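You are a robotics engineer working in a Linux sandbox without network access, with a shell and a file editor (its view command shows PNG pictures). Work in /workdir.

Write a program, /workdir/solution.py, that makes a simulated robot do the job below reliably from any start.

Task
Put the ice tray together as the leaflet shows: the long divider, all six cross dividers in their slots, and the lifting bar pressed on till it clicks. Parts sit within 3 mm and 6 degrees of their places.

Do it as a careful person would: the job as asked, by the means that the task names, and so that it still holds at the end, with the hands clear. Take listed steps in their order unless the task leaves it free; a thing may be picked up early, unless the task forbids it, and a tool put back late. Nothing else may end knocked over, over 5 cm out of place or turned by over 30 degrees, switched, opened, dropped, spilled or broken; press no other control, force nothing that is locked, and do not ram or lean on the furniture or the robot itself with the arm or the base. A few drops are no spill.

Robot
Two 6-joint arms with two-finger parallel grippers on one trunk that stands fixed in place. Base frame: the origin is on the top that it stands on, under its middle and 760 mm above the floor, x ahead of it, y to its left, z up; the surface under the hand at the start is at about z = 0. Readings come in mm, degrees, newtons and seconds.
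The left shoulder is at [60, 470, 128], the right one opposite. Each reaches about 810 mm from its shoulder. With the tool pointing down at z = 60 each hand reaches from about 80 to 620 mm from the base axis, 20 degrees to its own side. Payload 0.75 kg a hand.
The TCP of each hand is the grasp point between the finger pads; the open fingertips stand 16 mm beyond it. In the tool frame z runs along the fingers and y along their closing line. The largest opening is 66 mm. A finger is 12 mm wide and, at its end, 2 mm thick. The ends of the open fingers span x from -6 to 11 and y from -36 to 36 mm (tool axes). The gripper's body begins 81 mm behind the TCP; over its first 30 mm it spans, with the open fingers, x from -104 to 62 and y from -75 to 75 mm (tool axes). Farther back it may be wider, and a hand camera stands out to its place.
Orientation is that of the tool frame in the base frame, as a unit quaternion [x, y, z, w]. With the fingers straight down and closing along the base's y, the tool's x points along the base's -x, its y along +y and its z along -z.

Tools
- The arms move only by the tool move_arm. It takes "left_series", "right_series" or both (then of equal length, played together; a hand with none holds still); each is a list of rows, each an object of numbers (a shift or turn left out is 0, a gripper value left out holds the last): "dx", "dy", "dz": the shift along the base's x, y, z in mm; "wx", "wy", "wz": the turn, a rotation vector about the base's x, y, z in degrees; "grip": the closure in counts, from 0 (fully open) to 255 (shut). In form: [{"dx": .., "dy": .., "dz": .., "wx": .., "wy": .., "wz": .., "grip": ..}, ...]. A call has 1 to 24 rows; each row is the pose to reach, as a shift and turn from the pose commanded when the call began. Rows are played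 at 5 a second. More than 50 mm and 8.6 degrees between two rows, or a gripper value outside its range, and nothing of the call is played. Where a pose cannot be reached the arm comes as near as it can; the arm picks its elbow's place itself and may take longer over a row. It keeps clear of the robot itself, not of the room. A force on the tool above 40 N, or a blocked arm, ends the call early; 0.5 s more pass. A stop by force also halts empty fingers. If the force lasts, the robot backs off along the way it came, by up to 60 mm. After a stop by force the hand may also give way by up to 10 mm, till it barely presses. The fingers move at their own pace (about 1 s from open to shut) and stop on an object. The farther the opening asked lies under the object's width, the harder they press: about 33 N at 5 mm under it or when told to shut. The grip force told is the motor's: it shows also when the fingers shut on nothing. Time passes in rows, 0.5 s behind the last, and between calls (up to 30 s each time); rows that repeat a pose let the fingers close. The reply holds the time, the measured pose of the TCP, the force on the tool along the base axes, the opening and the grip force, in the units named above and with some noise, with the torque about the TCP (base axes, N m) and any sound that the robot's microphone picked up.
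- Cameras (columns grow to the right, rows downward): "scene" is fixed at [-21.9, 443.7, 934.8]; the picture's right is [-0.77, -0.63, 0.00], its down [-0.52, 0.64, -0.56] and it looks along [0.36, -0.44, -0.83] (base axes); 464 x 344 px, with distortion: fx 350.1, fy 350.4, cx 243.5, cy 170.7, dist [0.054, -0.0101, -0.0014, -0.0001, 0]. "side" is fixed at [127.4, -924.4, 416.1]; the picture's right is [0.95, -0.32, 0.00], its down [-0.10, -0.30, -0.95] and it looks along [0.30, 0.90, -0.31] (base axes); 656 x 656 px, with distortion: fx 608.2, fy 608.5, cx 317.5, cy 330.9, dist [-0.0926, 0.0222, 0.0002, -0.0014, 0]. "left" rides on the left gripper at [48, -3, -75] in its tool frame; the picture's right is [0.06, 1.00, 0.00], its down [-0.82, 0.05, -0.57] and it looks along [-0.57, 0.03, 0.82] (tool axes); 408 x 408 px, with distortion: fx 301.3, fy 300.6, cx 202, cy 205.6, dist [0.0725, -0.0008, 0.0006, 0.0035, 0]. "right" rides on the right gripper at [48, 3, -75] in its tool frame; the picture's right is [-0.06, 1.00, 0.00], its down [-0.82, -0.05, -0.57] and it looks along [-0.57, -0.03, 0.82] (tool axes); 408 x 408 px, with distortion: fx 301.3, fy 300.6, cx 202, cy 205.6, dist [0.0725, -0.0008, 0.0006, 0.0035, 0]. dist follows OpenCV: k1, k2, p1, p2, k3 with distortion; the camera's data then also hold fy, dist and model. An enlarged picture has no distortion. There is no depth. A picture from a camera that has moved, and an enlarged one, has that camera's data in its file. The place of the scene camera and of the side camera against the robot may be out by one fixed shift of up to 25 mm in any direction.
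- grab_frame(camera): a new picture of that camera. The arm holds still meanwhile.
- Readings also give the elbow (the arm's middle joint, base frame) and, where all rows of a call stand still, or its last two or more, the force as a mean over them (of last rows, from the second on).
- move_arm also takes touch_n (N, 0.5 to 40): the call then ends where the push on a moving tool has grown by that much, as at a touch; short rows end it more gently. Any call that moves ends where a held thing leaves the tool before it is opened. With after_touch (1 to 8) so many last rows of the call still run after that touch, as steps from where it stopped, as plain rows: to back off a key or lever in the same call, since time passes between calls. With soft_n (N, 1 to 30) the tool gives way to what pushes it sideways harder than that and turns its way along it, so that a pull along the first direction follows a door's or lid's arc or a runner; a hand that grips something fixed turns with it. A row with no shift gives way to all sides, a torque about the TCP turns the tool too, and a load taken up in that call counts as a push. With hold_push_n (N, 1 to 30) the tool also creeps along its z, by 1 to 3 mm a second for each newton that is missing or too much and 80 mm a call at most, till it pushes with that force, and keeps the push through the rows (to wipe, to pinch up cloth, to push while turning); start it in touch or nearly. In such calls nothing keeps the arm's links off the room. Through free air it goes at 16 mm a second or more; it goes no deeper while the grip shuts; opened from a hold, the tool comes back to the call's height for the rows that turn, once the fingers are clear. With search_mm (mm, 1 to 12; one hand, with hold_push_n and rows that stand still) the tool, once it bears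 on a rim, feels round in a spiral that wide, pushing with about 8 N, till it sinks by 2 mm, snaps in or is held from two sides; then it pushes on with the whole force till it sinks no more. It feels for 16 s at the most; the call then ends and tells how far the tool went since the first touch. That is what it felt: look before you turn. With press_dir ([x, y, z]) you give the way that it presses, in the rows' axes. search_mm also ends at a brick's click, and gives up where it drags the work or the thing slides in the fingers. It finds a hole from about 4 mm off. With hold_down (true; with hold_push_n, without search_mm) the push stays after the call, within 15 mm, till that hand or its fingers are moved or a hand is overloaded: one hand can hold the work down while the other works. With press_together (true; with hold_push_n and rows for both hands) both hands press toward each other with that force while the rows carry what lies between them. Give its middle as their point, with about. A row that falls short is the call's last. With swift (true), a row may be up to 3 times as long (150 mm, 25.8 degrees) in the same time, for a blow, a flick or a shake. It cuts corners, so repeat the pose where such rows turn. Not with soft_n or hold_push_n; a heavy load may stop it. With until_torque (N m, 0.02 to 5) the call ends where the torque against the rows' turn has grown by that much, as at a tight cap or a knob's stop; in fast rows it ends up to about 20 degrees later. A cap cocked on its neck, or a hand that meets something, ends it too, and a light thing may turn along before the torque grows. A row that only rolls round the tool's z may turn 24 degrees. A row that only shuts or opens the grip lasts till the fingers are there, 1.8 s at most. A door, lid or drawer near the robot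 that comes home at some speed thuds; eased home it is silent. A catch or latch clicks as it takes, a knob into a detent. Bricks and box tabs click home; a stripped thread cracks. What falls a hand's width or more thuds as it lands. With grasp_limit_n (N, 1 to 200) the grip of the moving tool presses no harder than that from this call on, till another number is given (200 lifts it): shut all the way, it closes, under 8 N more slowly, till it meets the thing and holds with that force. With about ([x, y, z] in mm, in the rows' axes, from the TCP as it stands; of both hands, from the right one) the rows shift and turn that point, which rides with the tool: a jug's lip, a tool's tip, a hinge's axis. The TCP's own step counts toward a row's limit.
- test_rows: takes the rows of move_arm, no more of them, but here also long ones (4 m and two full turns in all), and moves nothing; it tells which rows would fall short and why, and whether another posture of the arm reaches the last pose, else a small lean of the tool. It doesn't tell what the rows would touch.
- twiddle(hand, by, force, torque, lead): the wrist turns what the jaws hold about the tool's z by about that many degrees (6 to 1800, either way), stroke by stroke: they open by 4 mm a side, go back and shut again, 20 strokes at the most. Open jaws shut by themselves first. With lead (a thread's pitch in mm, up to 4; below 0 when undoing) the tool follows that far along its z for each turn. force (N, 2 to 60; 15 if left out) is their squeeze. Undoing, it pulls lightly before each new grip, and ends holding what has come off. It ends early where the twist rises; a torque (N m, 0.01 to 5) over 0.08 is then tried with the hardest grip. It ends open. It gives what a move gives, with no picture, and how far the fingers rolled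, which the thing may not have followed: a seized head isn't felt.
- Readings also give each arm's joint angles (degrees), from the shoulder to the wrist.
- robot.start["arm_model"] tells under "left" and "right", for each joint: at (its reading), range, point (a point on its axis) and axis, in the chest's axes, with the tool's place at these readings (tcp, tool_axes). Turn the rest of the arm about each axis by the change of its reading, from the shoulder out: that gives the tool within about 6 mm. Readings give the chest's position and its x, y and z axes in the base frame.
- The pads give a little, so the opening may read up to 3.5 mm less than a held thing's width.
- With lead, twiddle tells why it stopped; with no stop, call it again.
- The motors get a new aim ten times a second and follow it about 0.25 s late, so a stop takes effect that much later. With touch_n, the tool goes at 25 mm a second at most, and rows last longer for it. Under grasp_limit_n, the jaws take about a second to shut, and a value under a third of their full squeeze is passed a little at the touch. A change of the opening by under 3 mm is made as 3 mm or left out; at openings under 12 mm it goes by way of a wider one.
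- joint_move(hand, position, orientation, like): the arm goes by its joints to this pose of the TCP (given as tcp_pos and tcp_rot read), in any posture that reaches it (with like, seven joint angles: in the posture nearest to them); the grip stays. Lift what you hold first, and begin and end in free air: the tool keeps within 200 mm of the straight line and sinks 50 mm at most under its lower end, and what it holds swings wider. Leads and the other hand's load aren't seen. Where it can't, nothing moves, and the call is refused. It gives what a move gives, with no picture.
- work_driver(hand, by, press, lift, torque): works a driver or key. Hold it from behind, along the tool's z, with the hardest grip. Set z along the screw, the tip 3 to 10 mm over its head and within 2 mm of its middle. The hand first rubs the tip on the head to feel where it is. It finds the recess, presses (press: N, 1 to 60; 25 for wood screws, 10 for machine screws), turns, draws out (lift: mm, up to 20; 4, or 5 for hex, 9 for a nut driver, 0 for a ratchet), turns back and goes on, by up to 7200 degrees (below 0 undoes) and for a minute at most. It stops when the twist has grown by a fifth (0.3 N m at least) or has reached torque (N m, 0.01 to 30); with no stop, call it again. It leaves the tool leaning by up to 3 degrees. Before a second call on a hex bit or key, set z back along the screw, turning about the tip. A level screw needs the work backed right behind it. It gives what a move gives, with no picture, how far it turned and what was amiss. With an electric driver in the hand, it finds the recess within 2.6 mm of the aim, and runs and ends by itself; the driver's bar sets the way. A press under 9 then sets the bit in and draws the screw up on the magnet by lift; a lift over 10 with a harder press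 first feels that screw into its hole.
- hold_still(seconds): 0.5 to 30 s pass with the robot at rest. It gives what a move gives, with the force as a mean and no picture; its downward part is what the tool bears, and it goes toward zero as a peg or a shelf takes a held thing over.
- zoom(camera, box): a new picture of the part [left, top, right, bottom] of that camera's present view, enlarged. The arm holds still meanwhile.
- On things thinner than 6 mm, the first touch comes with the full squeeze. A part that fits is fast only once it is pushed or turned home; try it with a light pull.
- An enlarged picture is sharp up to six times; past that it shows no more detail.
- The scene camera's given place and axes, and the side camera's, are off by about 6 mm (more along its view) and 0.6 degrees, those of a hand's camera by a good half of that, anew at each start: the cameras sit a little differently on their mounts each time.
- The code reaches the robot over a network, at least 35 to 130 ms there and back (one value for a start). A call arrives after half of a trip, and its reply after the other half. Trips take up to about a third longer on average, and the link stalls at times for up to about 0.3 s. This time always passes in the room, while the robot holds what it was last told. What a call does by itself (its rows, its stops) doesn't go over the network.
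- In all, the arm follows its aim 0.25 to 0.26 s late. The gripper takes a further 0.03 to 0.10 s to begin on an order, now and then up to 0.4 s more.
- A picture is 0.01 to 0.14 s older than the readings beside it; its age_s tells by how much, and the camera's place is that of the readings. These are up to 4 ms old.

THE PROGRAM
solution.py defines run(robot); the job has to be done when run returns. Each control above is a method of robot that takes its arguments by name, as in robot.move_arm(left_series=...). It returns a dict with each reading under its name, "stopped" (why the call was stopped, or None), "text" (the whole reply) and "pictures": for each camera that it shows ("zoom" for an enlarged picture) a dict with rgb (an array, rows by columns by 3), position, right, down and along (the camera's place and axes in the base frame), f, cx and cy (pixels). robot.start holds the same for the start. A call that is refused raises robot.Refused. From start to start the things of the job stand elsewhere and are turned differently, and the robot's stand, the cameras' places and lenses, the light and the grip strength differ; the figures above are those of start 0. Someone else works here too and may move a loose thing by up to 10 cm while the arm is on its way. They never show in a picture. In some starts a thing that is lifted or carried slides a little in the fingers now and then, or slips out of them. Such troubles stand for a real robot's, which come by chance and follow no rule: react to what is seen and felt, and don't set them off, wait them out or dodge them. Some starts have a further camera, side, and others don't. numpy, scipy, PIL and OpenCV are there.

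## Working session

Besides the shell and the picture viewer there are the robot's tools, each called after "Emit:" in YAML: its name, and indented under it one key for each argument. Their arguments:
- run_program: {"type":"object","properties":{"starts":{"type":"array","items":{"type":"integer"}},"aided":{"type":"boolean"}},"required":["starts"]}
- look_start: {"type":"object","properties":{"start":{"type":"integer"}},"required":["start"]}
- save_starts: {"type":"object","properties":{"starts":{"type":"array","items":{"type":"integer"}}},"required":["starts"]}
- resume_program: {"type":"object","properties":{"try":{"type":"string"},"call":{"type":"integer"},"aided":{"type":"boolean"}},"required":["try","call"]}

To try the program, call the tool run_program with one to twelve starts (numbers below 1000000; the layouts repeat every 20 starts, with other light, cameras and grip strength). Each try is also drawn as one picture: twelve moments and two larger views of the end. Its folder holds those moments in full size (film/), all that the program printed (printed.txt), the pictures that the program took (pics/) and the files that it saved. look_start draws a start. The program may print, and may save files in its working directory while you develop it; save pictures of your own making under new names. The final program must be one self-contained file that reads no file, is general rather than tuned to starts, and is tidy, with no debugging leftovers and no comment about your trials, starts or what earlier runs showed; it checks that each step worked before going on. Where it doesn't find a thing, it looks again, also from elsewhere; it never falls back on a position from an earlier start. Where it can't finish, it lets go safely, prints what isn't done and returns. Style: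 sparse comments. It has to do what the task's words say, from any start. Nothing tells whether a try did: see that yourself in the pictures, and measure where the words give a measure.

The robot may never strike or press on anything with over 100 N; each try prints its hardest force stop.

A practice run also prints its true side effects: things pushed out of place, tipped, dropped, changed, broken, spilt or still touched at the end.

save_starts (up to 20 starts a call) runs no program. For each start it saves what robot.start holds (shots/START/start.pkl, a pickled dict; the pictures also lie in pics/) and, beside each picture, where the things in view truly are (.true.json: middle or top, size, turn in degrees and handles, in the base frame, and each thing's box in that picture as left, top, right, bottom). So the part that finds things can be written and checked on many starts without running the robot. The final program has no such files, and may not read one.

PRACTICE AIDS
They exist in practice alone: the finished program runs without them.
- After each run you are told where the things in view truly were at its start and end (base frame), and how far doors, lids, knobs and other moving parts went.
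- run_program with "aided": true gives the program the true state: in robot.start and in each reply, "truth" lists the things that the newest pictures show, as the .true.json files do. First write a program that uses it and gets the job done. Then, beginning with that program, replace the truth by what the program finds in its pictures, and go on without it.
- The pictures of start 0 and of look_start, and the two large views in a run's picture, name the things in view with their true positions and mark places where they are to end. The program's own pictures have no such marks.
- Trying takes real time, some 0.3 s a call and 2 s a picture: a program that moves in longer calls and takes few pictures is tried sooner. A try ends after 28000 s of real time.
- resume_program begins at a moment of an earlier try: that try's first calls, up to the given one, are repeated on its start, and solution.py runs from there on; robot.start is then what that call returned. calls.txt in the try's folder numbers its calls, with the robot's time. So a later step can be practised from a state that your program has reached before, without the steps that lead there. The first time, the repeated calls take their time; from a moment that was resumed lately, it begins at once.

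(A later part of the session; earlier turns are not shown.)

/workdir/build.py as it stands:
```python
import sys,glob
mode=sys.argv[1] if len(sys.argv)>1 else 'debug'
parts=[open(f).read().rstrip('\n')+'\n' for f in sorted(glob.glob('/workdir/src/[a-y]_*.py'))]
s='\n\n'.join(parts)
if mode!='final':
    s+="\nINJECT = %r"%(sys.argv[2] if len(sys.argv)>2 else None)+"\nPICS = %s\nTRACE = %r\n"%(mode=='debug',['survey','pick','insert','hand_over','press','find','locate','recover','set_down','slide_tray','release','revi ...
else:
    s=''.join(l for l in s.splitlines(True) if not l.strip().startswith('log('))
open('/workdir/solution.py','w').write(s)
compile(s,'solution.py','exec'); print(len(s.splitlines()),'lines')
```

```bash
cd /workdir && sed -n 1420,1840p old/solution_final_c.py
```

```text
    def put_off(self, part):
        """Cross dividers are alike, so one that is hemmed in waits for the others; gives the part to take."""
        easy, steps = -4, self.open_steps
        spares = [c for c in steps if c in self.crosses and not any(map(self.tray.covers, c.outline()))]
        if part in spares and not self.holder(part) and self.choose(part)[0] > easy:
            order = sorted(spares, key=lambda c: max(self.choose(c)[0], easy))
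            for cross, (k, place) in zip(order, [(steps.index(c), c.place) for c in spares]):
                steps[k], cross.place = cross, place
            part.lost = part is not steps[0] and part.parent is None
        return steps[0]

    def reach_for(self, part, grasp):
        """The tool's pose for this grasp; a part that leans in a slot would jam, so it is taken upright."""
        T = part.world() @ grasp.T @ pose(Z * TIP)
        if part.world()[2, 2] > np.cos(10 * RAD):
            T[:3, :3] = rot(Z * heading(part.world()[:3, 0])) @ grasp.T[:3, :3]
        return back(T, TIP)

    def see_part(self, arm, part):
        """Updates a part that is about to be taken from the hand's own picture."""
        view, stand = arm.look(), part.parent if part.parent in self.fixtures else None
        seen = stand and self.see(view, stand)
        if stand and stand.lost:
            raise Trouble(f"the {stand.name} is not where it was")
        if part.parent is None:
            self.see_nearest(view, part.middle())
        # seen edge-on, a loose divider tells little of its distance
        edge_on = abs(unit(view.eye() - part.middle()) @ part.world()[:3, 1]) < 0.15 and part is not self.bar
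        vague = np.array([5, 0, 15, 0, 5, 0]) * (edge_on and not stand)
        if not self.belief.measure(view, part, slack=np.array([4, 3, 3, 5, 4, 2]), vague=vague) and not seen:
            raise Trouble(f"the {part.name} is not where it was")

    def take(self, arm, part, grasp):
        """Closes in on the part along the fingers and grips it."""
        wide = min(66, grasp.width + 33)  # wide-open fingers leave the camera a better view
        roomy = self.leeway(part, hull(back(self.reach_for(part, grasp), grasp.depth + 6), wide)) > 6
        arm.open(wide if roomy else grasp.opening)
        arm.go(back(self.reach_for(part, grasp), 90))
        arm.feel()
        self.see_part(arm, part)
        for distance in (grasp.depth + 14, grasp.depth + 6):
            arm.settle(back(self.reach_for(part, grasp), distance))
            self.see_part(arm, part)
        arm.open(grasp.opening)
        arm.settle(back(self.reach_for(part, grasp), grasp.depth + 3))
        if grasp.by_edges:
            arm.sink(self.reach_for(part, grasp))
        else:
            arm.go(self.reach_for(part, grasp), 60)
        arm.shut(grasp.width)
        offset = untwist(grasp.T @ inv(arm.tool.T) @ part.world())
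        part.parent, part.T, part.grasp = arm.tool, inv(grasp.T) @ twist(offset * grasp.free), grasp
        self.belief.reset(part, 0.35 + grasp.free * [1.2, 1.2, 1.2, 0, 0.7, 0.7] + np.r_[0, 0, 0, 3, 0, 0] * grasp.by_edges)

    def see_held(self, part, *views):
        """Updates a part in a hand, where it may have slid."""
        self.belief.doubt(part, 0.12 + part.grasp.free * [1.5, 1.5, 2.5, 0, 1.5, 1.5])
        seen, slack = False, 1 + part.grasp.free * [6, 6, 8, 0, 10, 10]
        for view in views:
            seen |= self.belief.measure(view, part, slack=None if seen else slack)
        return seen

    def holder(self, part):
        return next((arm for arm in self.arms if part.parent is arm.tool), None)

    def pick(self, part):
        if part.parent in self.fixtures:
            self.belief.reset(part, [1.5, 0.4, 0.2, 3, 0.1, 0.3])
        _, arm, grasp = self.choose(part)
        if arm is None:
            raise Trouble(f"the {part.name} is out of reach")
        part.tried.append((arm, grasp))
        self.watch_from(arm.partner)
        self.take(arm, part, grasp)

    def draw_out(self, part):
        """Raises a part off its seat; circling keeps it from taking others out of the tray with it."""
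        arm = self.holder(part)
        if self.tray.covers(part.middle()):
            arm.wiggle(arm.tool.T, raised(arm.tool.T, 25), 1.2, 5)
        else:
            arm.go(raised(arm.tool.T, 25), 50, free=False)

    def lift(self, part):
        arm = self.holder(part)
        start, stands = arm.tool.T, [t for t in (self.rack, self.board) if t.covers(part.middle())]
        self.draw_out(part)
        arm.go(raised(arm.tool.T, 65), free=False)
        view = arm.look()
        self.see_held(part, view)
        for stand in stands:
            if not self.see(view, stand) and self.hangs(stand, view, arm.tool.T @ inv(start)):
                arm.go(start, 50, free=False)
                self.leave_part(part)
                raise Trouble(f"the {stand.name} came up with the {part.name}")

    def hangs(self, stand, view, motion):
        """Whether the picture shows the rack or the board moved along with the hand."""
        rest, stand.T = stand.T, motion @ stand.T
        quality = self.belief.match([view], stand, [stand], slack=np.array([3, 3, 6, 5, 8, 3]))[0]
        stand.T = rest
        return quality > 0.55

    def leave_part(self, part):
        arm = self.holder(part)
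        self.lose(part)
        arm.open(part.grasp.opening + 6)
        arm.retreat(back(arm.tool.T, 110))

    def hand_over(self, part):
        """Passes a part that is held by its edges to the other hand, which takes it by its faces."""
        giver, grasp = self.holder(part), part.grasp
        T, taken = self.meeting(giver, part, grasp)
        self.watch_from(giver.partner)
        giver.go(T @ inv(part.T), 120)
        self.see_held(part, giver.look())
        giver.offering = True
        self.take(giver.partner, part, taken)
        giver.open(grasp.opening)
        giver.go(back(giver.tool.T, 90), 80, free=False)
        self.watch_from(giver)
        self.see_held(part, self.holder(part).look())

    def aim(self, part, height):
        """The tool's pose that holds the part this high over its place."""
        return raised(self.tray.world() @ part.place, height) @ inv(part.T)

    def error(self, part):
        """How far the part is from its place, which it may take either way round."""
        return min((untwist(inv(self.tray.world() @ part.place @ turn) @ part.world()) for turn in (np.eye(4), TURNED)),
                   key=lambda error: norm(error[3:]))

    def in_place(self, part, height=0.0):
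        error = self.error(part)
        return norm(error[:2]) < 2.8 and abs(error[2]) < 2.5 + height and norm(error[3:]) < 4

    def watch(self, part):
        """Both cameras look at the tray and the part in the hand; gives how far it is from its place."""
        arm = self.holder(part)
        views = arm.partner.look(np.vstack([self.tray_outline(), part.outline()])), arm.look()
        if not any([self.see(view, self.tray) for view in views]):
            raise Trouble("the tray is not where it was")
        if not self.see_held(part, *views):
            raise Trouble(f"the {part.name} is not to be seen in the hand")
        return self.error(part)

    def check_way_up(self, part):
        view, T = self.holder(part).partner.look(part.outline()), part.T
        quality = self.belief.match([view], part, [part])[0]
        part.T = T @ part.flip
        if quality < 0.75 and self.belief.match([view], part, [part], slack=2 * part.grasp.free)[0] > quality + 0.12:
            part.grasp = part.inverted(part.grasp)
        else:
            part.T = T

    def well_held(self, part):
        """Whether the part is the right way up and the fingers will have room at its place."""
        grasp = part.grasp
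        return not grasp.upside_down and self.leeway(part, hull(self.aim(part, -3), grasp.width, grasp.opening)) > 0

    def insert(self, part):
        """Carries the part over its slot and threads it in."""
        arm, entry, options = self.holder(part), part.entry, []
        for part.place in (part.place, part.place @ TURNED):
            q = arm.tool.reach(self.aim(part, 40))
            options += [] if q is None else [(abs(q[5] - arm.tool.q[5]) + abs(q[5]), part.place)]
        if not options:
            raise Trouble(f"the place of the {part.name} is out of reach")
        part.place = min(options, key=lambda o: o[0])[1]
        self.watch_from(arm.partner)
        arm.go(self.aim(part, entry + 55))
        arm.feel()
        arm.settle(self.aim(part, entry + 22))
        self.watch(part)
        self.check_way_up(part)
        for _ in range(3):
            if not self.well_held(part):
                raise Trouble(f"the {part.name} sits badly in the hand")
            arm.settle(self.aim(part, entry + 6), 0.8)
            error = self.watch(part)
            if norm(error[:2]) < 1.2 and norm(error[3:]) < 1:
                break
        for top, low in ((entry + 1, entry - 8), (9, 0)) if part is self.bar else ((entry + 1, entry - 14),):
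            arm.wiggle(self.aim(part, top), self.aim(part, low), 1.5, (top - low) // 4 + 1)
            error = self.watch(part)
            if error[2] > low + 6.5 or norm(error[3:]) > 3:
                raise Trouble(f"the {part.name} caught on its way in")

    def push_home(self, part):
        arm = self.holder(part)
        if (part.world()[:3, 0] @ (self.tray.world() @ part.place)[:3, 0]) < 0:
            part.place = part.place @ TURNED
        for depth in (2, 6):
            arm.go(self.aim(part, -depth), 40, free=False)
            self.watch(part)
            if self.in_place(part):
                return
        raise Trouble(f"the {part.name} did not go home")

    def clicked(self):
        return any("snap" in arm.heard for arm in self.arms)

    def locked(self):
        """Whether the bar is on for good; its click tells that better than a picture does."""
        return self.clicked() and norm(self.error(self.bar)[:3]) < 8

    def press(self, arm):
        """Leans on the bar, harder step by step, till it clicks."""
        rest, start = arm.command, arm.tool.T[2, 3]
        for depth in range(10, 70, 5):
            if self.clicked() or arm.force[2] > 34 or start - arm.tool.T[2, 3] > 12:
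                break
            arm.play([arm.tool.solve(raised(arm.tool.forward(rest), -depth), rest)] * 2)
        arm.play(np.linspace(arm.command, rest, 4)[1:])

    def press_on_top(self):
        """Presses the bar with both fingertips on its handle, where a grip would slide."""
        options = []
        for arm, yaw in itertools.product(self.arms, (90, -90)):
            G = self.bar.place @ flat(0, 0, yaw) @ pose((PAD, 0, self.bar.size[2] + TIP), DOWN)
            q = arm.tool.reach(raised(self.tray.world() @ G, 50))
            options += [] if q is None else [(abs(q[5]), arm, G)]
        if not options:
            raise Trouble("the lifting bar is out of reach")
        _, arm, G = min(options, key=lambda o: o[0])
        self.watch_from(arm.partner)
        arm.open(36)
        arm.go(raised(self.tray.world() @ G, 50))
        arm.feel()
        for height in (25, 10):
            self.approach_tray(arm, raised(G, height))
        arm.settle(raised(self.tray.world() @ G, 7), 0.8)
        arm.go(raised(self.tray.world() @ G, -1), 40, free=False)
        self.press(arm)
        arm.go(raised(arm.tool.T, 80), 80, free=False)
        if not self.clicked():
            raise Trouble("the lifting bar did not click")

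    def release(self, part):
        arm = self.holder(part)
        arm.open(part.grasp.opening)
        part.parent, part.T = self.tray, part.place
        arm.go(raised(arm.tool.T, 30), 60, free=False)
        arm.go(raised(arm.tool.T, 60))
        if self.amiss([part], arm.partner.look(self.tray_outline()), arm.look()):
            raise Trouble(f"the {part.name} is not in its place")

    def amiss(self, parts, *views):
        """Those of the parts in the tray that the pictures do not show in their places."""
        unseen = list(parts)
        for part in parts:
            self.belief.reset(part, [0.5, 0.5, 2, 1, 1, 0.3])
        for view in views:
            self.see(view, self.tray)
            for part in parts:
                if self.belief.measure(view, part) and part in unseen:
                    unseen.remove(part)
        # the bar clicks only on dividers that are down
        return [part for part in parts if part in unseen or not (self.in_place(part) or self.locked())]

    def set_down(self, part):
        """Puts the part in the hand on a free spot of the table; one that is upside down is laid over."""
        arm, options = self.holder(part), []
        posture = pose(R=rot(X * 28 * part.grasp.upside_down) @ DOWN @ part.grasp.T[:3, :3].T)
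        line = np.outer(np.linspace(-0.5, 0.5, 21), X * part.size[0]) + 5 * Z
        for x, y, yaw in itertools.product(range(160, 421, 20), range(-400, 301, 20), range(0, 360, 90)):
            points = apply(flat(x, y, yaw), line)
            room = min(clearance(points, self.obstacles(part)), 450 - points[:, 0].max(), points[:, 0].min() - 110)
            if room > 22:
                options.append((norm(points[10] - part.middle()) - 15 * min(room, part.size[2] + 15), flat(x, y, yaw)))
        for _, spot in sorted(options, key=lambda o: o[0]):
            tool = spot @ posture @ inv(part.T)
            tool = raised(tool, 1 - apply(tool @ inv(arm.tool.T), part.outline())[:, 2].min())
            if (all(arm.has_room(raised(tool, z)) for z in (0, 90))
                    and self.leeway(part, hull(tool, part.grasp.opening + 6)) > -3):
                arm.go(raised(tool, 90))
                arm.go(tool, 60, free=False)
                return self.leave_part(part)
        raise Trouble(f"there is no room to put the {part.name} down")

    def withdraw(self):
        """After trouble: empty hands open, and both hands draw back."""
        for arm in sorted(self.arms, key=lambda a: bool(self.held(a))):
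            part, arm.offering = self.held(arm), False
            if part and (arm.gap < max(1.0, part.grasp.width - 4) or self.locked()):
                self.lose(part)
                part = None
            if not part and arm.gap < 65:
                arm.open(arm.gap + 16)
            if part and arm.tool.T[2, 3] < 85:
                self.draw_out(part)
            near = arm.distance(arm.tool.q, arm.partner.tool.q) < 0
            if arm.tool.T[2, 3] < 125 or (near and not part):
                arm.retreat(raised(arm.tool.T, 140 - arm.tool.T[2, 3]) if part else back(arm.tool.T, 90))
            arm.resume()
        for arm in sorted(self.arms, key=lambda a: -a.inward * a.tool.T[1, 3]):
            if not self.held(arm):
                self.watch_from(arm)

    def recover(self, regrip):
        """Takes stock again of the tray and of the next part."""
        part = self.open_steps[0]
        arm = self.holder(part)
        self.check_tray(arm.partner if arm else self.left)
        if arm and (regrip or not self.tray_in_reach() or not (part.grasp.by_edges or self.well_held(part))):
            self.set_down(part)
        self.bring_tray()
        if not self.holder(part):
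            part.lost, stand = True, self.rack if part in self.crosses else self.board
            try:
                self.find(stand, stand.middle())
            except Trouble as trouble:
                print(f"Going on: {trouble}.")

    def fit(self):
        """One go at putting the next part into its place, from wherever it is now."""
        part = self.open_steps[0]
        if part.lost:
            self.locate(part)
            if self.locked() if part is self.bar else self.in_place(part):
                part.attach(self.tray)
                return
        part = self.put_off(part)
        in_slot = not self.holder(part) and self.in_place(part, 8)
        if not self.holder(part):
            self.pick(part)
            if not in_slot:
                self.lift(part)
        if part.grasp.upside_down:
            raise Trouble(f"the {part.name} is upside down")
        if part.grasp.by_edges:
            self.hand_over(part)
        if not in_slot:
            for arm in self.arms:
                arm.heard = ""
            self.insert(part)
        self.push_home(part)
        if part is self.bar:
            self.press(self.holder(part))
        self.release(part)
        if part is self.bar and not self.clicked():
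            self.press_on_top()

    def persist(self, step, recover=None, tries=4):
        knocks = 0
        for attempt in range(tries):
            try:
                if attempt:
                    self.withdraw()
                if attempt and recover:
                    recover(attempt % 3 == 0)
                return step()
            except self.troubles as trouble:
                knocks += isinstance(trouble, Knock)
                if attempt == tries - 1 or knocks == 3:
                    raise
                print(f"Trying again: {trouble}.")

    def install(self, leave=0):
        while len(self.open_steps) > leave:
            self.persist(self.fit, self.recover, 10)
            del self.open_steps[0]

    def plan(self):
        """Gives each part its place; the cross dividers go in from one end."""
        self.long.place, self.bar.place = flat(0, 0, 0, FLOOR), flat(0, 0, 0, 32)
        crosses = sorted(self.crosses, key=lambda c: norm(c.middle() - self.tray.middle()))
        near = np.sign(self.tray.T[0, 0]) * np.sign(wrap(heading(self.tray.T[:3, 0]), 180)) * np.sign(self.rack.T[1, 3])
        for cross, x in zip(crosses, near * SLOTS):
            cross.place = flat(x, 0, 90, FLOOR)
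        self.open_steps = [self.long] + crosses + [self.bar]

    def review(self):
        """Looks the fitted parts over from both sides; any that is out of place is to be done again."""
        for arm in self.arms:
            self.check_tray(arm)
        fitted = self.load(self.tray)[1:]
        if self.bar in fitted:
            fitted.remove(self.long)  # the bar sits on it and hides it
        for part in self.amiss(fitted, *[arm.look(self.tray_outline()) for arm in self.arms])[::-1]:
            part.lost = True
            self.open_steps.insert(0, part)

    def prepare(self):
        self.survey()
        self.check_tray(self.left)
        self.bring_tray()
        self.plan()

    def assemble(self):
        self.persist(self.prepare)
        self.install(leave=1)
        self.bar.lost = True
        self.persist(self.review)
        self.install()
        self.persist(self.review)
        if self.open_steps == [self.bar]:  # no divider goes in past the bar
            self.install()

    def let_go(self):
        self.withdraw()
        for part in filter(self.holder, self.parts):
            self.set_down(part)
        for arm in self.arms:
            self.watch_from(arm)


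def run(robot):
    job = Job(robot)
    for aim, step in (("assemble the tray", job.assemble),
                      ("put the tray back", lambda: job.persist(job.return_tray)),
                      ("clear the hands", lambda: job.persist(job.let_go))):
        try:
            step()
        except job.troubles as trouble:
            print(f"Could not {aim}: {trouble}.")
    if job.open_steps:
        print("Not done: " + ", ".join(part.name for part in job.open_steps) + ".")
    else:
        print("The ice tray is assembled.")
```

```bash
cd /workdir && grep -n "INJECT" src/z_debug.py; sed -n '/def inject/,$p' src/z_debug.py | head -90
```

```text
90:                log("INJECT drop at", np.array(r[key[:-7] + "_tcp_pos"]))
143:    log("INJECT shove", thing.name, move)
144:    thing.T = thing.T @ flat(*move) if INJECT == "alias" else pose((move[0], move[1], 0)) @ thing.T @ flat(0, 0, move[2])
172:if INJECT == "top":
175:if INJECT == "cross":
198:    if INJECT == "drop":
200:    if INJECT == "lift":
203:    if INJECT == "shove":
207:    if INJECT == "alias":
```

```bash
cd /workdir && sed -n 70,223p src/z_debug.py; python3 build.py nopics drop
```

```text
Belief.match = match


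class Spy:
    def __init__(self, robot):
        self._r, self.start, self.Refused = robot, robot.start, robot.Refused

    def __getattr__(self, name):
        f = getattr(self._r, name)

        def call(**k):
            drop = _state.pop("drop", None) if name == "move_arm" else None
            if drop is not None:
                (key, rows), = k.items()
                rows = rows[:max(1, int(round(drop * len(rows))))]
                rows = rows[:16] + [dict(rows[:16][-1], grip=g) for g in (255, 255, 190, 190, 190, 255, 255, 255)]
                if _state["wide"]:
                    rows = [dict(r, grip=140) if r.get("grip") == 190 else r for r in rows]
                r = dict(f(**{key: rows}), stopped="injected drop left the tool")
                log("INJECT drop at", np.array(r[key[:-7] + "_tcp_pos"]))
            else:
                r = f(**k)
            _state["call"] += 1
            _state["clock"] = r.get("clock", _state["clock"])
            for side in ("left", "right"):
                if name != "zoom" and norm(r[side + "_contact_force"]) > 17:
                    log("FORCE", side, np.array(r[side + "_contact_force"]), np.array(r[side + "_tcp_pos"]))
            if r.get("stopped"):
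                log("STOPPED", name, r["stopped"])
            for line in r.get("text", "").split("\n"):
                if any(w in line.lower() for w in ("sound", "click", "thud", "heard")):
                    log("SOUND", line[:200])
            return r
        return call


_init = Job.__init__


def init(self, robot):
    _state["job"] = self
    _init(self, robot)


Job.__init__ = init


def traced(cls, name):
    f = getattr(cls, name)

    def g(self, *a, **k):
        log(">", name, *[getattr(x, "name", None) or getattr(x, "side", "") for x in a])
        return f(self, *a, **k)
    setattr(cls, name, g)


for _n in TRACE:
    if hasattr(Job, _n):
        traced(Job, _n)
_insert, _pick = Job.insert, Job.pick


def insert(self, part):
    if _state["plan"].get(part.name, [None])[0] == "drop":
        self.watch_from(self.holder(part).partner)
        _state["drop"], _state["wide"] = _state["plan"].pop(part.name)[1], part is self.bar
    if _state["plan"].get(part.name, [None])[0] == "tray":
        shove(self.tray, _state["plan"].pop(part.name)[1])
    return _insert(self, part)


def shove(thing, move):
    log("INJECT shove", thing.name, move)
    thing.T = thing.T @ flat(*move) if INJECT == "alias" else pose((move[0], move[1], 0)) @ thing.T @ flat(0, 0, move[2])


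def pick(self, part):
    if _state["plan"].get(part.name, [None])[0] == "source":
        shove(part.parent or part, _state["plan"].pop(part.name)[1])
    return _pick(self, part)


Job.insert, Job.pick = insert, pick
_lift, _draw = Job.lift, Job.draw_out


def lift(self, part):
    _state["lifting"] = True
    try:
        return _lift(self, part)
    finally:
        _state["lifting"] = False


def draw_out(self, part):
    _draw(self, part)
    if _state.get("lifting") and _state["plan"].get(part.name, [None])[0] == "lift":
        _state["drop"], _state["wide"] = _state["plan"].pop(part.name)[1], part is self.bar


Job.lift, Job.draw_out = lift, draw_out
if INJECT == "top":
    _press = Job.press
    Job.press = lambda self, arm: None if self.held(arm) else _press(self, arm)
if INJECT == "cross":
    def assemble(self):
        self.persist(self.prepare)
        rng = np.random.default_rng(int(self.tray.T[0, 3] * 100))
        n = 0
        while n < 50:
            arm = self.arms[rng.integers(2)]
            point = np.array([rng.uniform(130, 430), arm.inward * rng.uniform(-150, 250), 10])
            far = rng.random() < 0.4
            place = arm.viewpoint(point, 420, rng.uniform(-70, 70), 20, 20) if far else arm.viewpoint(point, 290, rng.uniform(0, 360), 36, 24)
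            q = arm.tool.reach(place)
            if np.all(back(place, 40)[:2, 3] < WORK_AREA[:, 1]) and arm.has_room(place) and abs(q[5]) < 135 and q[2] < 140:
                n += 1
                log("visit", arm.side, place[:3, 3], "other at", arm.partner.tool.T[:3, 3])
                self.persist(lambda: arm.go(place))
    Job.assemble = assemble
_run = run


def run(robot):
    rng = np.random.default_rng(int(np.asarray(robot.start["pictures"]["scene"]["rgb"]).sum()))
    names = ["long divider", f"cross divider {rng.integers(1, 4)}", f"cross divider {rng.integers(4, 7)}", "lifting bar"]
    _state["plan"] = {}
    if INJECT == "drop":
        _state["plan"] = {n: ("drop", rng.uniform(0.1, 1)) for n in names}
    if INJECT == "lift":
        names = [["long divider", "lifting bar"][rng.integers(2)]] + [f"cross divider {k + 1}" for k in rng.permutation(6)[:3]]
        _state["plan"] = {n: ("lift", rng.uniform(0.3, 1)) for n in names}
    if INJECT == "shove":
        for n in names:
            a, r = rng.uniform(0, 6.28), rng.uniform(15, 100)
            _state["plan"][n] = (rng.choice(["tray", "source"]), np.array([r * np.cos(a), r * np.sin(a), rng.uniform(-15, 15)]))
    if INJECT == "alias":
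        for n in names:
            where = rng.choice(["tray", "source"])
            _state["plan"][n] = (where, np.array([rng.choice([-2, -1, 1, 2]) * 36 + rng.normal(0, 4), rng.uniform(-40, 40), rng.uniform(-8, 8)]))
    log("plan", _state["plan"])
    try:
        _run(Spy(robot))
    except Exception:
        log(traceback.format_exc())
        print(traceback.format_exc()[-600:])
    job = _state["job"]
    for n in (job.tray, job.rack, job.board):
        log(n.name, n.world()[:3, 3], round(heading(n.world()[:3, 0]), 1))
    for a in (job.left, job.right):
        log(a.side, "offsets", a.tool.offsets)
    log("cpu", time.process_time())
    pickle.dump(_dump, open("dump.pkl", "wb"))
2082 lines
```

Emit:
run_program:
  starts: [202,207,213]

```text
start 202: the program ran to its end; ended at 1324 s after 825 calls; force stops 0; side effects: none; picture: runs/050_start202/film.png
truly, at the start (base frame, mm): ice tray middle [309.0, -7.0, 18.0], turned -106.0 degrees; long divider middle [338.0, -310.0, 31.0], turned -90.0 degrees; cross divider middle [308.0, 355.0, 34.0], turned 0.0 degrees; cross divider middle [308.0, 317.0, 34.0], turned 0.0 degrees; cross divider middle [308.0, 279.0, 34.0], turned 0.0 degrees; cross divider middle [308.0, 241.0, 34.0], turned 0.0 degrees; cross divider middle [308.0, 203.0, 34.0], turned 0.0 degrees; cross divider middle [308.0, 165.0, 34.0], turned 0.0 degrees; lifting bar middle [226.0, -276.0, 12.0], turned -110.0 degrees; divider rack middle [308.0, 260.0, 11.0], turned -90.0 degrees; nutcracker lever middle [667.0, 412.0, 200.0], turned to 100.0 degrees (shut 0.0, open 100.0); nutcracker middle [527.0, 412.0, 29.0], turned -90.0 degrees; crisper box middle [475.0, 556.0, 86.0], turned -90.0 degrees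; coffee mill crank middle [650.0, -14.0, 237.0], turned to 0.0 degrees (shut 0.0, open 360.0); drying board middle [308.0, -310.0, 11.0], turned -90.0 degrees
truly, at the end (base frame, mm): ice tray middle [299.0, -5.0, 18.0], turned -105.0 degrees; long divider middle [299.0, -6.0, 25.0], turned -105.0 degrees; cross divider middle [312.0, 44.0, 28.0], turned 165.0 degrees; cross divider middle [303.0, 11.0, 28.0], turned 165.0 degrees; cross divider middle [322.0, 76.0, 28.0], turned 165.0 degrees; cross divider middle [294.0, -22.0, 28.0], turned 165.0 degrees; cross divider middle [285.0, -55.0, 28.0], turned -15.0 degrees; cross divider middle [276.0, -87.0, 28.0], turned -15.0 degrees; lifting bar middle [299.0, -6.0, 50.0], turned 75.0 degrees; divider rack middle [308.0, 261.0, 11.0], turned -90.0 degrees; drying board middle [307.0, -310.0, 11.0], turned -90.0 degrees
truly, parts that move: nutcracker lever turns from 0 (shut) to 100 (open) degrees: 100 at the start, 100 to 100 on the way, 100 at the end; coffee mill crank turns from 0 (shut) to 360 (open) degrees: 0 at the start, 0 to 0 on the way, 0 at the end
Trying again: the part slipped out of the right hand.
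Trying again: the part slipped out of the left hand.
Trying again: the part slipped out of the left hand.
Trying again: the part slipped out of the left hand.
Trying again: the part slipped out of the left hand.
Trying again: the part slipped out of the left hand.
The ice tray is assembled.

start 207: the program ran to its end; ended at 1309 s after 786 calls; force stops 2, the hardest at 47 N; side effects: none; picture: runs/050_start207/film.png
truly, at the start (base frame, mm): ice tray middle [341.0, -30.0, 18.0], turned -37.0 degrees; long divider middle [330.0, -294.0, 31.0], turned -90.0 degrees; cross divider middle [283.0, 320.0, 34.0], turned 4.0 degrees; cross divider middle [286.0, 282.0, 34.0], turned 4.0 degrees; cross divider middle [289.0, 244.0, 34.0], turned 4.0 degrees; cross divider middle [292.0, 206.0, 34.0], turned 4.0 degrees; cross divider middle [295.0, 169.0, 34.0], turned 4.0 degrees; cross divider middle [298.0, 131.0, 34.0], turned 4.0 degrees; lifting bar middle [270.0, -294.0, 34.0], turned -90.0 degrees; divider rack middle [290.0, 225.0, 11.0], turned -86.0 degrees; nutcracker lever middle [667.0, 412.0, 200.0], turned to 100.0 degrees (shut 0.0, open 100.0); nutcracker middle [527.0, 412.0, 29.0], turned -90.0 degrees; drying board middle [300.0, -294.0, 11.0], turned -90.0 degrees; coffee mill crank middle [650.0, -14.0, 237.0], turned to 0.0 degrees (shut 0.0, open 360.0); crisper box middle [475.0, 556.0, 86.0], turned -90.0 degrees
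truly, at the end (base frame, mm): ice tray middle [247.0, -19.0, 18.0], turned -4.0 degrees; long divider middle [248.0, -19.0, 25.0], turned 176.0 degrees; cross divider middle [196.0, -17.0, 28.0], turned 86.0 degrees; cross divider middle [230.0, -18.0, 28.0], turned 86.0 degrees; cross divider middle [264.0, -20.0, 28.0], turned -94.0 degrees; cross divider middle [254.0, 81.0, 7.0], turned -1.0 degrees; cross divider middle [298.0, -23.0, 28.0], turned -94.0 degrees; cross divider middle [332.0, -24.0, 28.0], turned -94.0 degrees; lifting bar middle [273.0, -294.0, 34.0], turned -89.0 degrees; divider rack middle [291.0, 224.0, 11.0], turned -85.0 degrees; drying board middle [299.0, -294.0, 11.0], turned -89.0 degrees
truly, parts that move: nutcracker lever turns from 0 (shut) to 100 (open) degrees: 100 at the start, 100 to 100 on the way, 100 at the end; coffee mill crank turns from 0 (shut) to 360 (open) degrees: 0 at the start, 0 to 0 on the way, 0 at the end
Trying again: the part slipped out of the right hand.
Trying again: the part slipped out of the left hand.
Trying again: the part slipped out of the left hand.
Trying again: the left arm was stopped in row 9 (left hand): the force on the tool passed its limit at 47 N (the readings are from after the stop); the commanded pose is now the measured one.
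Trying again: the left arm was stopped in row 9 (left hand): the force on the tool passed its limit at 47 N (the readings are from after the stop); the commanded pose is now the measured one.
Trying again: the left hand met something.
Trying again: the left hand met something.
Trying again: the right hand met something.
Trying again: the right hand met something.
Trying again: the left hand met something.
Trying again: the right hand met something.
Trying again: the left hand met something.
Could not assemble the tray: the right hand met something.
Not done: cross divider 4, lifting bar.

start 213: the program ran to its end; ended at 1001 s after 651 calls; force stops 0; side effects: none; picture: runs/050_start213/film.png
truly, at the start (base frame, mm): ice tray middle [333.0, -20.0, 18.0], turned -11.0 degrees; long divider middle [338.0, -310.0, 31.0], turned -90.0 degrees; cross divider middle [308.0, 345.0, 34.0], turned 2.0 degrees; cross divider middle [309.0, 307.0, 34.0], turned 2.0 degrees; cross divider middle [310.0, 269.0, 34.0], turned 2.0 degrees; cross divider middle [311.0, 231.0, 34.0], turned 2.0 degrees; cross divider middle [312.0, 193.0, 34.0], turned 2.0 degrees; cross divider middle [313.0, 155.0, 34.0], turned 2.0 degrees; lifting bar middle [377.0, -364.0, 13.0], turned 90.0 degrees; coffee mill crank middle [650.0, -14.0, 237.0], turned to 0.0 degrees (shut 0.0, open 360.0); divider rack middle [310.0, 250.0, 11.0], turned -88.0 degrees; drying board middle [308.0, -310.0, 11.0], turned -90.0 degrees; ice tray leaflet middle [628.0, -355.0, 133.0], turned -84.0 degrees; nutcracker lever middle [667.0, 412.0, 200.0], turned to 100.0 degrees (shut 0.0, open 100.0)
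truly, at the end (base frame, mm): ice tray middle [339.0, -23.0, 18.0], turned -11.0 degrees; long divider middle [339.0, -23.0, 25.0], turned 169.0 degrees; cross divider middle [423.0, -39.0, 28.0], turned 79.0 degrees; cross divider middle [389.0, -32.0, 28.0], turned 79.0 degrees; cross divider middle [356.0, -26.0, 28.0], turned -101.0 degrees; cross divider middle [322.0, -20.0, 28.0], turned 79.0 degrees; cross divider middle [289.0, -14.0, 28.0], turned -101.0 degrees; cross divider middle [256.0, -7.0, 28.0], turned -101.0 degrees; lifting bar middle [339.0, -23.0, 50.0], turned 169.0 degrees; divider rack middle [310.0, 250.0, 11.0], turned -88.0 degrees; drying board middle [307.0, -310.0, 11.0], turned -90.0 degrees
truly, parts that move: coffee mill crank turns from 0 (shut) to 360 (open) degrees: 0 at the start, 0 to 0 on the way, 0 at the end; nutcracker lever turns from 0 (shut) to 100 (open) degrees: 100 at the start, 100 to 100 on the way, 100 at the end
Trying again: the part slipped out of the right hand.
Trying again: the long divider caught on its way in.
Trying again: the part slipped out of the left hand.
Trying again: the part slipped out of the left hand.
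Trying again: the part slipped out of the left hand.
The ice tray is assembled.
```

```bash
cd /workdir && grep -v '^\[.*\] m[0-9]' runs/050_start207/log.txt | tail -150 | cut -c1-200
```

```text
[507 798.5] grasp cross divider 4 (12.2, 'left', 5, False, array([36.2, 14.5, 23.9])) (12.4, 'left', 5, False, array([29.8, 14.5, 23.9]))
[524 829.6] FORCE left [-3.2  0.5 19.1] [291.6  78.8  39.4]
[525 830.6] FORCE left [-0.1 -2.3 19.4] [291.3  78.8  39.3]
[526 831.8] FORCE left [-0.7 -2.7 18.6] [291.3  78.8  39.3]
[527 832.9] FORCE left [-1.1 -3.9 20.5] [291.4  78.8  39.2]
[528 833.9] FORCE left [ 0.4 -5.2 19.9] [291.5  79.   39. ]
[529 835.0] sink 6 [ -0.8  -2.2 -16.1] [-0.5 -4.2 16.3]
[530 836.3] FORCE left [-0.7 -3.3 17.4] [291.4  79.2  39. ]
[530 836.3] sink 4 [ -0.9  -2.3 -16. ] [-0.7 -3.3 17.4]
[531 837.4] TROUBLE the left hand met something
[531 837.4] > withdraw
[534 844.3] > recover 
[535 844.3] > find rack 
[538 849.3] > locate cross divider 4
[546 865.0] inspect [0.11, 0.94, 0.68, 0.94, 0.68] (array([256.8, 108.6,  12.4]), array([-0.3, -9.8, -2.2]))
[546 865.0] grasp cross divider 4 (12.0, 'left', 5, False, array([29.8, 14.5, 23.9])) (12.2, 'right', 5, False, array([-29.8,  14.5,  23.9]))
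[546 865.0] grasp cross divider 4 (12.0, 'left', 5, False, array([29.8, 14.5, 23.9])) (12.2, 'right', 5, False, array([-29.8,  14.5,  23.9]))
[546 865.0] > pick cross divider 4
[546 865.0] grasp cross divider 4 (12.0, 'left', 5, False, array([29.8, 14.5, 23.9])) (12.2, 'right', 5, False, array([-29.8,  14.5,  23.9]))
[559 888.1] FORCE left [ 3.8 -5.3 16.6] [287.3  82.6  39.8]
[563 892.6] FORCE left [-0.3  1.6 19.4] [287.5  82.3  39.2]
[564 893.6] FORCE left [ 1.9 -3.  21. ] [287.6  82.4  39. ]
[567 896.9] FORCE left [ 0.3 -1.2 20.1] [287.3  82.5  38.9]
[568 897.9] FORCE left [ 0.6 -0.1 17.4] [287.4  82.6  38.9]
[568 897.9] sink 6 [  2.    0.9 -15.5] [ 0.6 -0.1 17.4]
[569 899.0] TROUBLE the left hand met something
[569 899.0] > withdraw
[572 908.3] > recover 
[573 908.3] > find rack 
[576 913.5] > locate cross divider 4
[584 929.2] inspect [0.07, 0.94, 0.66, 0.94, 0.66] (array([258.6, 108.3,  12.6]), array([-0.2, -9.7, -2.2]))
[584 929.2] grasp cross divider 4 (12.4, 'right', 5, False, array([-29.8,  14.5,  23.9])) (12.6, 'right', 5, False, array([-36.2,  14.5,  23.9]))
[584 929.2] grasp cross divider 4 (12.4, 'right', 5, False, array([-29.8,  14.5,  23.9])) (12.6, 'right', 5, False, array([-36.2,  14.5,  23.9]))
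[584 929.2] > pick cross divider 4
[584 929.2] grasp cross divider 4 (12.4, 'right', 5, False, array([-29.8,  14.5,  23.9])) (12.6, 'right', 5, False, array([-36.2,  14.5,  23.9]))
[601 961.9] FORCE right [-1.8 -3.2 19.2] [228.5  74.4  40.2]
[602 962.9] FORCE right [-1.1 -0.7 21. ] [228.5  74.4  40.1]
[603 964.0] FORCE right [ 0.7  0.6 18.2] [228.5  74.3  40.1]
[604 965.1] FORCE right [ 0.  -1.5 20.6] [228.5  74.5  40.1]
[605 966.1] FORCE right [ 0.7  0.  18.8] [228.5  74.4  40. ]
[605 966.1] sink 6 [ -1.4   5.1 -16. ] [ 0.7  0.  18.8]
[606 967.2] TROUBLE the right hand met something
[606 967.2] > withdraw
[609 974.3] > recover 
[610 974.3] > find rack 
[613 979.3] > locate cross divider 4
[621 995.8] inspect [0.04, 0.94, 0.69, 0.94, 0.69] (array([260. , 113.3,  12.9]), array([-0.2, -9.7, -2.2]))
[621 995.8] grasp cross divider 4 (12.3, 'right', 5, False, array([-36.2,  14.5,  23.9])) (12.6, 'right', 5, False, array([36.2, 14.5, 23.9]))
[621 995.8] grasp cross divider 4 (12.3, 'right', 5, False, array([-36.2,  14.5,  23.9])) (12.6, 'right', 5, False, array([36.2, 14.5, 23.9]))
[621 995.8] > pick cross divider 4
[621 995.8] grasp cross divider 4 (12.3, 'right', 5, False, array([-36.2,  14.5,  23.9])) (12.6, 'right', 5, False, array([36.2, 14.5, 23.9]))
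[623 1008.7] distance right 216 29
[625 1013.8] distance right 29 29
[626 1017.5] distance right 40 39
[627 1018.5] distance right 41 39
[628 1019.6] distance right 41 39
[629 1020.7] distance right 41 39
[631 1021.8] distance right 40 40
[632 1024.0] distance right 40 40
[633 1025.1] FORCE right [-0.4 -2.4 18.6] [222.4  73.2  40.5]
[633 1025.1] distance right 40 40
[634 1026.1] distance right 40 40
[635 1027.2] FORCE right [ 0.3 -2.  20.1] [222.4  73.3  40.3]
[635 1027.2] distance right 40 40
[638 1030.3] distance right 40 40
[639 1031.5] FORCE right [ 1.4 -3.4 22.8] [222.3  73.7  40.3]
[639 1031.5] distance right 40 40
[640 1032.5] FORCE right [ 0.5 -7.2 17.6] [222.3  73.6  40.3]
[640 1032.5] distance right 40 40
[641 1033.6] FORCE right [-0.4 -7.6 17.5] [222.5  74.2  40. ]
[641 1033.6] distance right 40 40
[642 1034.7] FORCE right [-0.9 -8.7 15.5] [222.5  74.1  39.9]
[642 1034.7] distance right 39 39
[643 1035.8] FORCE right [ 1.2 -2.9 22.4] [222.6  74.2  39.8]
[644 1036.9] FORCE right [ 0.6 -2.8 21.6] [222.6  74.3  39.8]
[644 1036.9] sink 6 [  3.4  -3.9 -16.1] [ 0.6 -2.8 21.6]
[645 1037.9] TROUBLE the right hand met something
[645 1037.9] > withdraw
[647 1042.1] distance right 36 36
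[648 1047.2] > recover 
[649 1047.2] > find rack 
[652 1052.6] > locate cross divider 4
[660 1069.0] inspect [0.08, 0.93, 0.67, 0.93, 0.67] (array([264.5, 114. ,  12.7]), array([-0. , -9.8, -2.2]))
[660 1069.0] grasp cross divider 4 (11.2, 'left', 5, False, array([-29.8,  14.5,  23.9])) (11.3, 'left', 5, False, array([-36.2,  14.5,  23.9]))
[660 1069.0] grasp cross divider 4 (11.2, 'left', 5, False, array([-29.8,  14.5,  23.9])) (11.3, 'left', 5, False, array([-36.2,  14.5,  23.9]))
[660 1069.0] > pick cross divider 4
[660 1069.0] grasp cross divider 4 (11.2, 'left', 5, False, array([-29.8,  14.5,  23.9])) (11.3, 'left', 5, False, array([-36.2,  14.5,  23.9]))
[670 1093.0] FORCE left [-2.4  0.  19.6] [223.8  80.6  40.3]
[671 1094.0] FORCE left [-1.6  1.3 18.3] [223.8  80.5  40. ]
[672 1095.1] FORCE left [-1.3 -2.8 18.2] [223.9  80.6  39.9]
[673 1096.2] FORCE left [-0.8 -1.  17.1] [223.7  80.6  39.9]
[677 1100.8] FORCE left [-2.8  0.  20.5] [224.   80.3  39.4]
[678 1101.9] FORCE left [-1.4 -1.3 21.2] [224.   80.3  39.2]
[679 1103.0] FORCE left [-2.2 -0.9 20.4] [224.2  80.2  39. ]
[680 1104.1] FORCE left [-1.1 -1.9 20.6] [224.2  80.2  38.9]
[681 1105.1] FORCE left [ 0.4 -3.8 19.8] [224.1  80.3  38.9]
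[682 1106.2] FORCE left [-3.2 -1.3 17.7] [224.2  80.4  38.9]
[682 1106.2] sink 6 [  0.5  -2.9 -15.6] [-3.2 -1.3 17.7]
[683 1107.3] TROUBLE the left hand met something
[683 1107.3] > withdraw
[686 1114.4] > recover 
[687 1114.4] > find rack 
[690 1119.6] > locate cross divider 4
[698 1135.9] inspect [0.07, 0.94, 0.7, 0.94, 0.7] (array([267.2, 116.6,  13.2]), array([-0. , -9.7, -2.3]))
[698 1135.9] grasp cross divider 4 (11.3, 'right', 5, False, array([36.2, 14.5, 23.9])) (11.6, 'right', 5, False, array([29.8, 14.5, 23.9]))
[698 1135.9] grasp cross divider 4 (11.3, 'right', 5, False, array([36.2, 14.5, 23.9])) (11.6, 'right', 5, False, array([29.8, 14.5, 23.9]))
[698 1135.9] > pick cross divider 4
[698 1135.9] grasp cross divider 4 (11.3, 'right', 5, False, array([36.2, 14.5, 23.9])) (11.6, 'right', 5, False, array([29.8, 14.5, 23.9]))
[718 1176.1] FORCE right [-2.3  1.8 16.8] [291.6  75.9  43. ]
[719 1177.3] FORCE right [-0.5  4.5 19.7] [291.7  76.2  42.7]
[722 1181.2] FORCE right [-1.4  2.2 16.9] [291.2  75.6  42.4]
[723 1182.4] FORCE right [-1.8  1.2 17.5] [291.2  75.5  42.4]
[723 1182.4] sink 6 [  1.8   8.1 -17.3] [-1.8  1.2 17.5]
[724 1183.5] TROUBLE the right hand met something
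[724 1183.5] > withdraw
[727 1190.9] > recover 
[728 1190.9] > find rack 
[731 1196.1] > locate cross divider 4
[739 1212.3] inspect [0.08, 0.94, 0.69, 0.93, 0.69] (array([264.2, 113.8,  12.9]), array([-0.1, -9.7, -2.3]))
[739 1212.3] grasp cross divider 4 (12.8, 'left', 5, False, array([-36.2,  14.5,  23.9])) (13.1, 'right', 5, False, array([29.8, 14.5, 23.9]))
[739 1212.3] grasp cross divider 4 (12.8, 'left', 5, False, array([-36.2,  14.5,  23.9])) (13.1, 'right', 5, False, array([29.8, 14.5, 23.9]))
[739 1212.3] > pick cross divider 4
[739 1212.3] grasp cross divider 4 (12.8, 'left', 5, False, array([-36.2,  14.5,  23.9])) (13.1, 'right', 5, False, array([29.8, 14.5, 23.9]))
[743 1225.8] FORCE left [-1.   1.6 24.5] [220.7  81.   53.2]
[743 1225.8] TROUBLE the left hand met something
[743 1225.8] > withdraw
[744 1226.9] FORCE left [-0.5  2.7 25.3] [221.4  81.4  53.8]
[746 1235.1] > recover 
[747 1235.1] > find rack 
[750 1240.5] > locate cross divider 4
[758 1256.3] inspect [0.1, 0.94, 0.7, 0.94, 0.69] (array([264.5, 114.4,  13.3]), array([-0.1, -9.7, -2.3]))
[758 1256.3] grasp cross divider 4 (10.6, 'right', 5, False, array([29.8, 14.5, 23.9])) (11.5, 'left', 5, False, array([36.2, 14.5, 23.9]))
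[758 1256.3] grasp cross divider 4 (10.6, 'right', 5, False, array([29.8, 14.5, 23.9])) (11.5, 'left', 5, False, array([36.2, 14.5, 23.9]))
[758 1256.3] > pick cross divider 4
[758 1256.3] grasp cross divider 4 (10.6, 'right', 5, False, array([29.8, 14.5, 23.9])) (11.5, 'left', 5, False, array([36.2, 14.5, 23.9]))
[775 1290.0] FORCE right [ 3.9  1.5 17.5] [288.4  71.   39.5]
[776 1291.1] FORCE right [-0.8 -6.9 16.3] [288.5  71.8  40. ]
[777 1292.2] FORCE right [ 1.  -4.2 17.7] [288.5  71.9  39.9]
[778 1293.2] FORCE right [ 0.6 -3.7 17.7] [288.4  72.   39.9]
[781 1296.4] sink 6 [  2.8  -3.2 -15.5] [ 1.  -4.3 16.1]
[782 1297.7] FORCE right [-0.8 -7.9 17.9] [288.9  73.4  39.7]
[782 1297.7] sink 4 [  3.3  -4.2 -15.4] [-0.8 -7.9 17.9]
[783 1298.8] TROUBLE the right hand met something
[783 1298.8] > withdraw
[786 1308.7] tray [256.7  -9.6   0.4] -3.4
[786 1308.7] rack [297.9 232.8  -0. ] -84.7
[786 1308.7] board [ 307.1 -293.3    0.2] -89.6
[786 1308.7] left offsets [ 0.9 -0.4  0.9 -3.8 -2.6 -1.3]
[786 1308.7] right offsets [ 0.   2.  -3.2 -0.7 -0.4  0.5]
[786 1308.7] cpu 277.543029822
```

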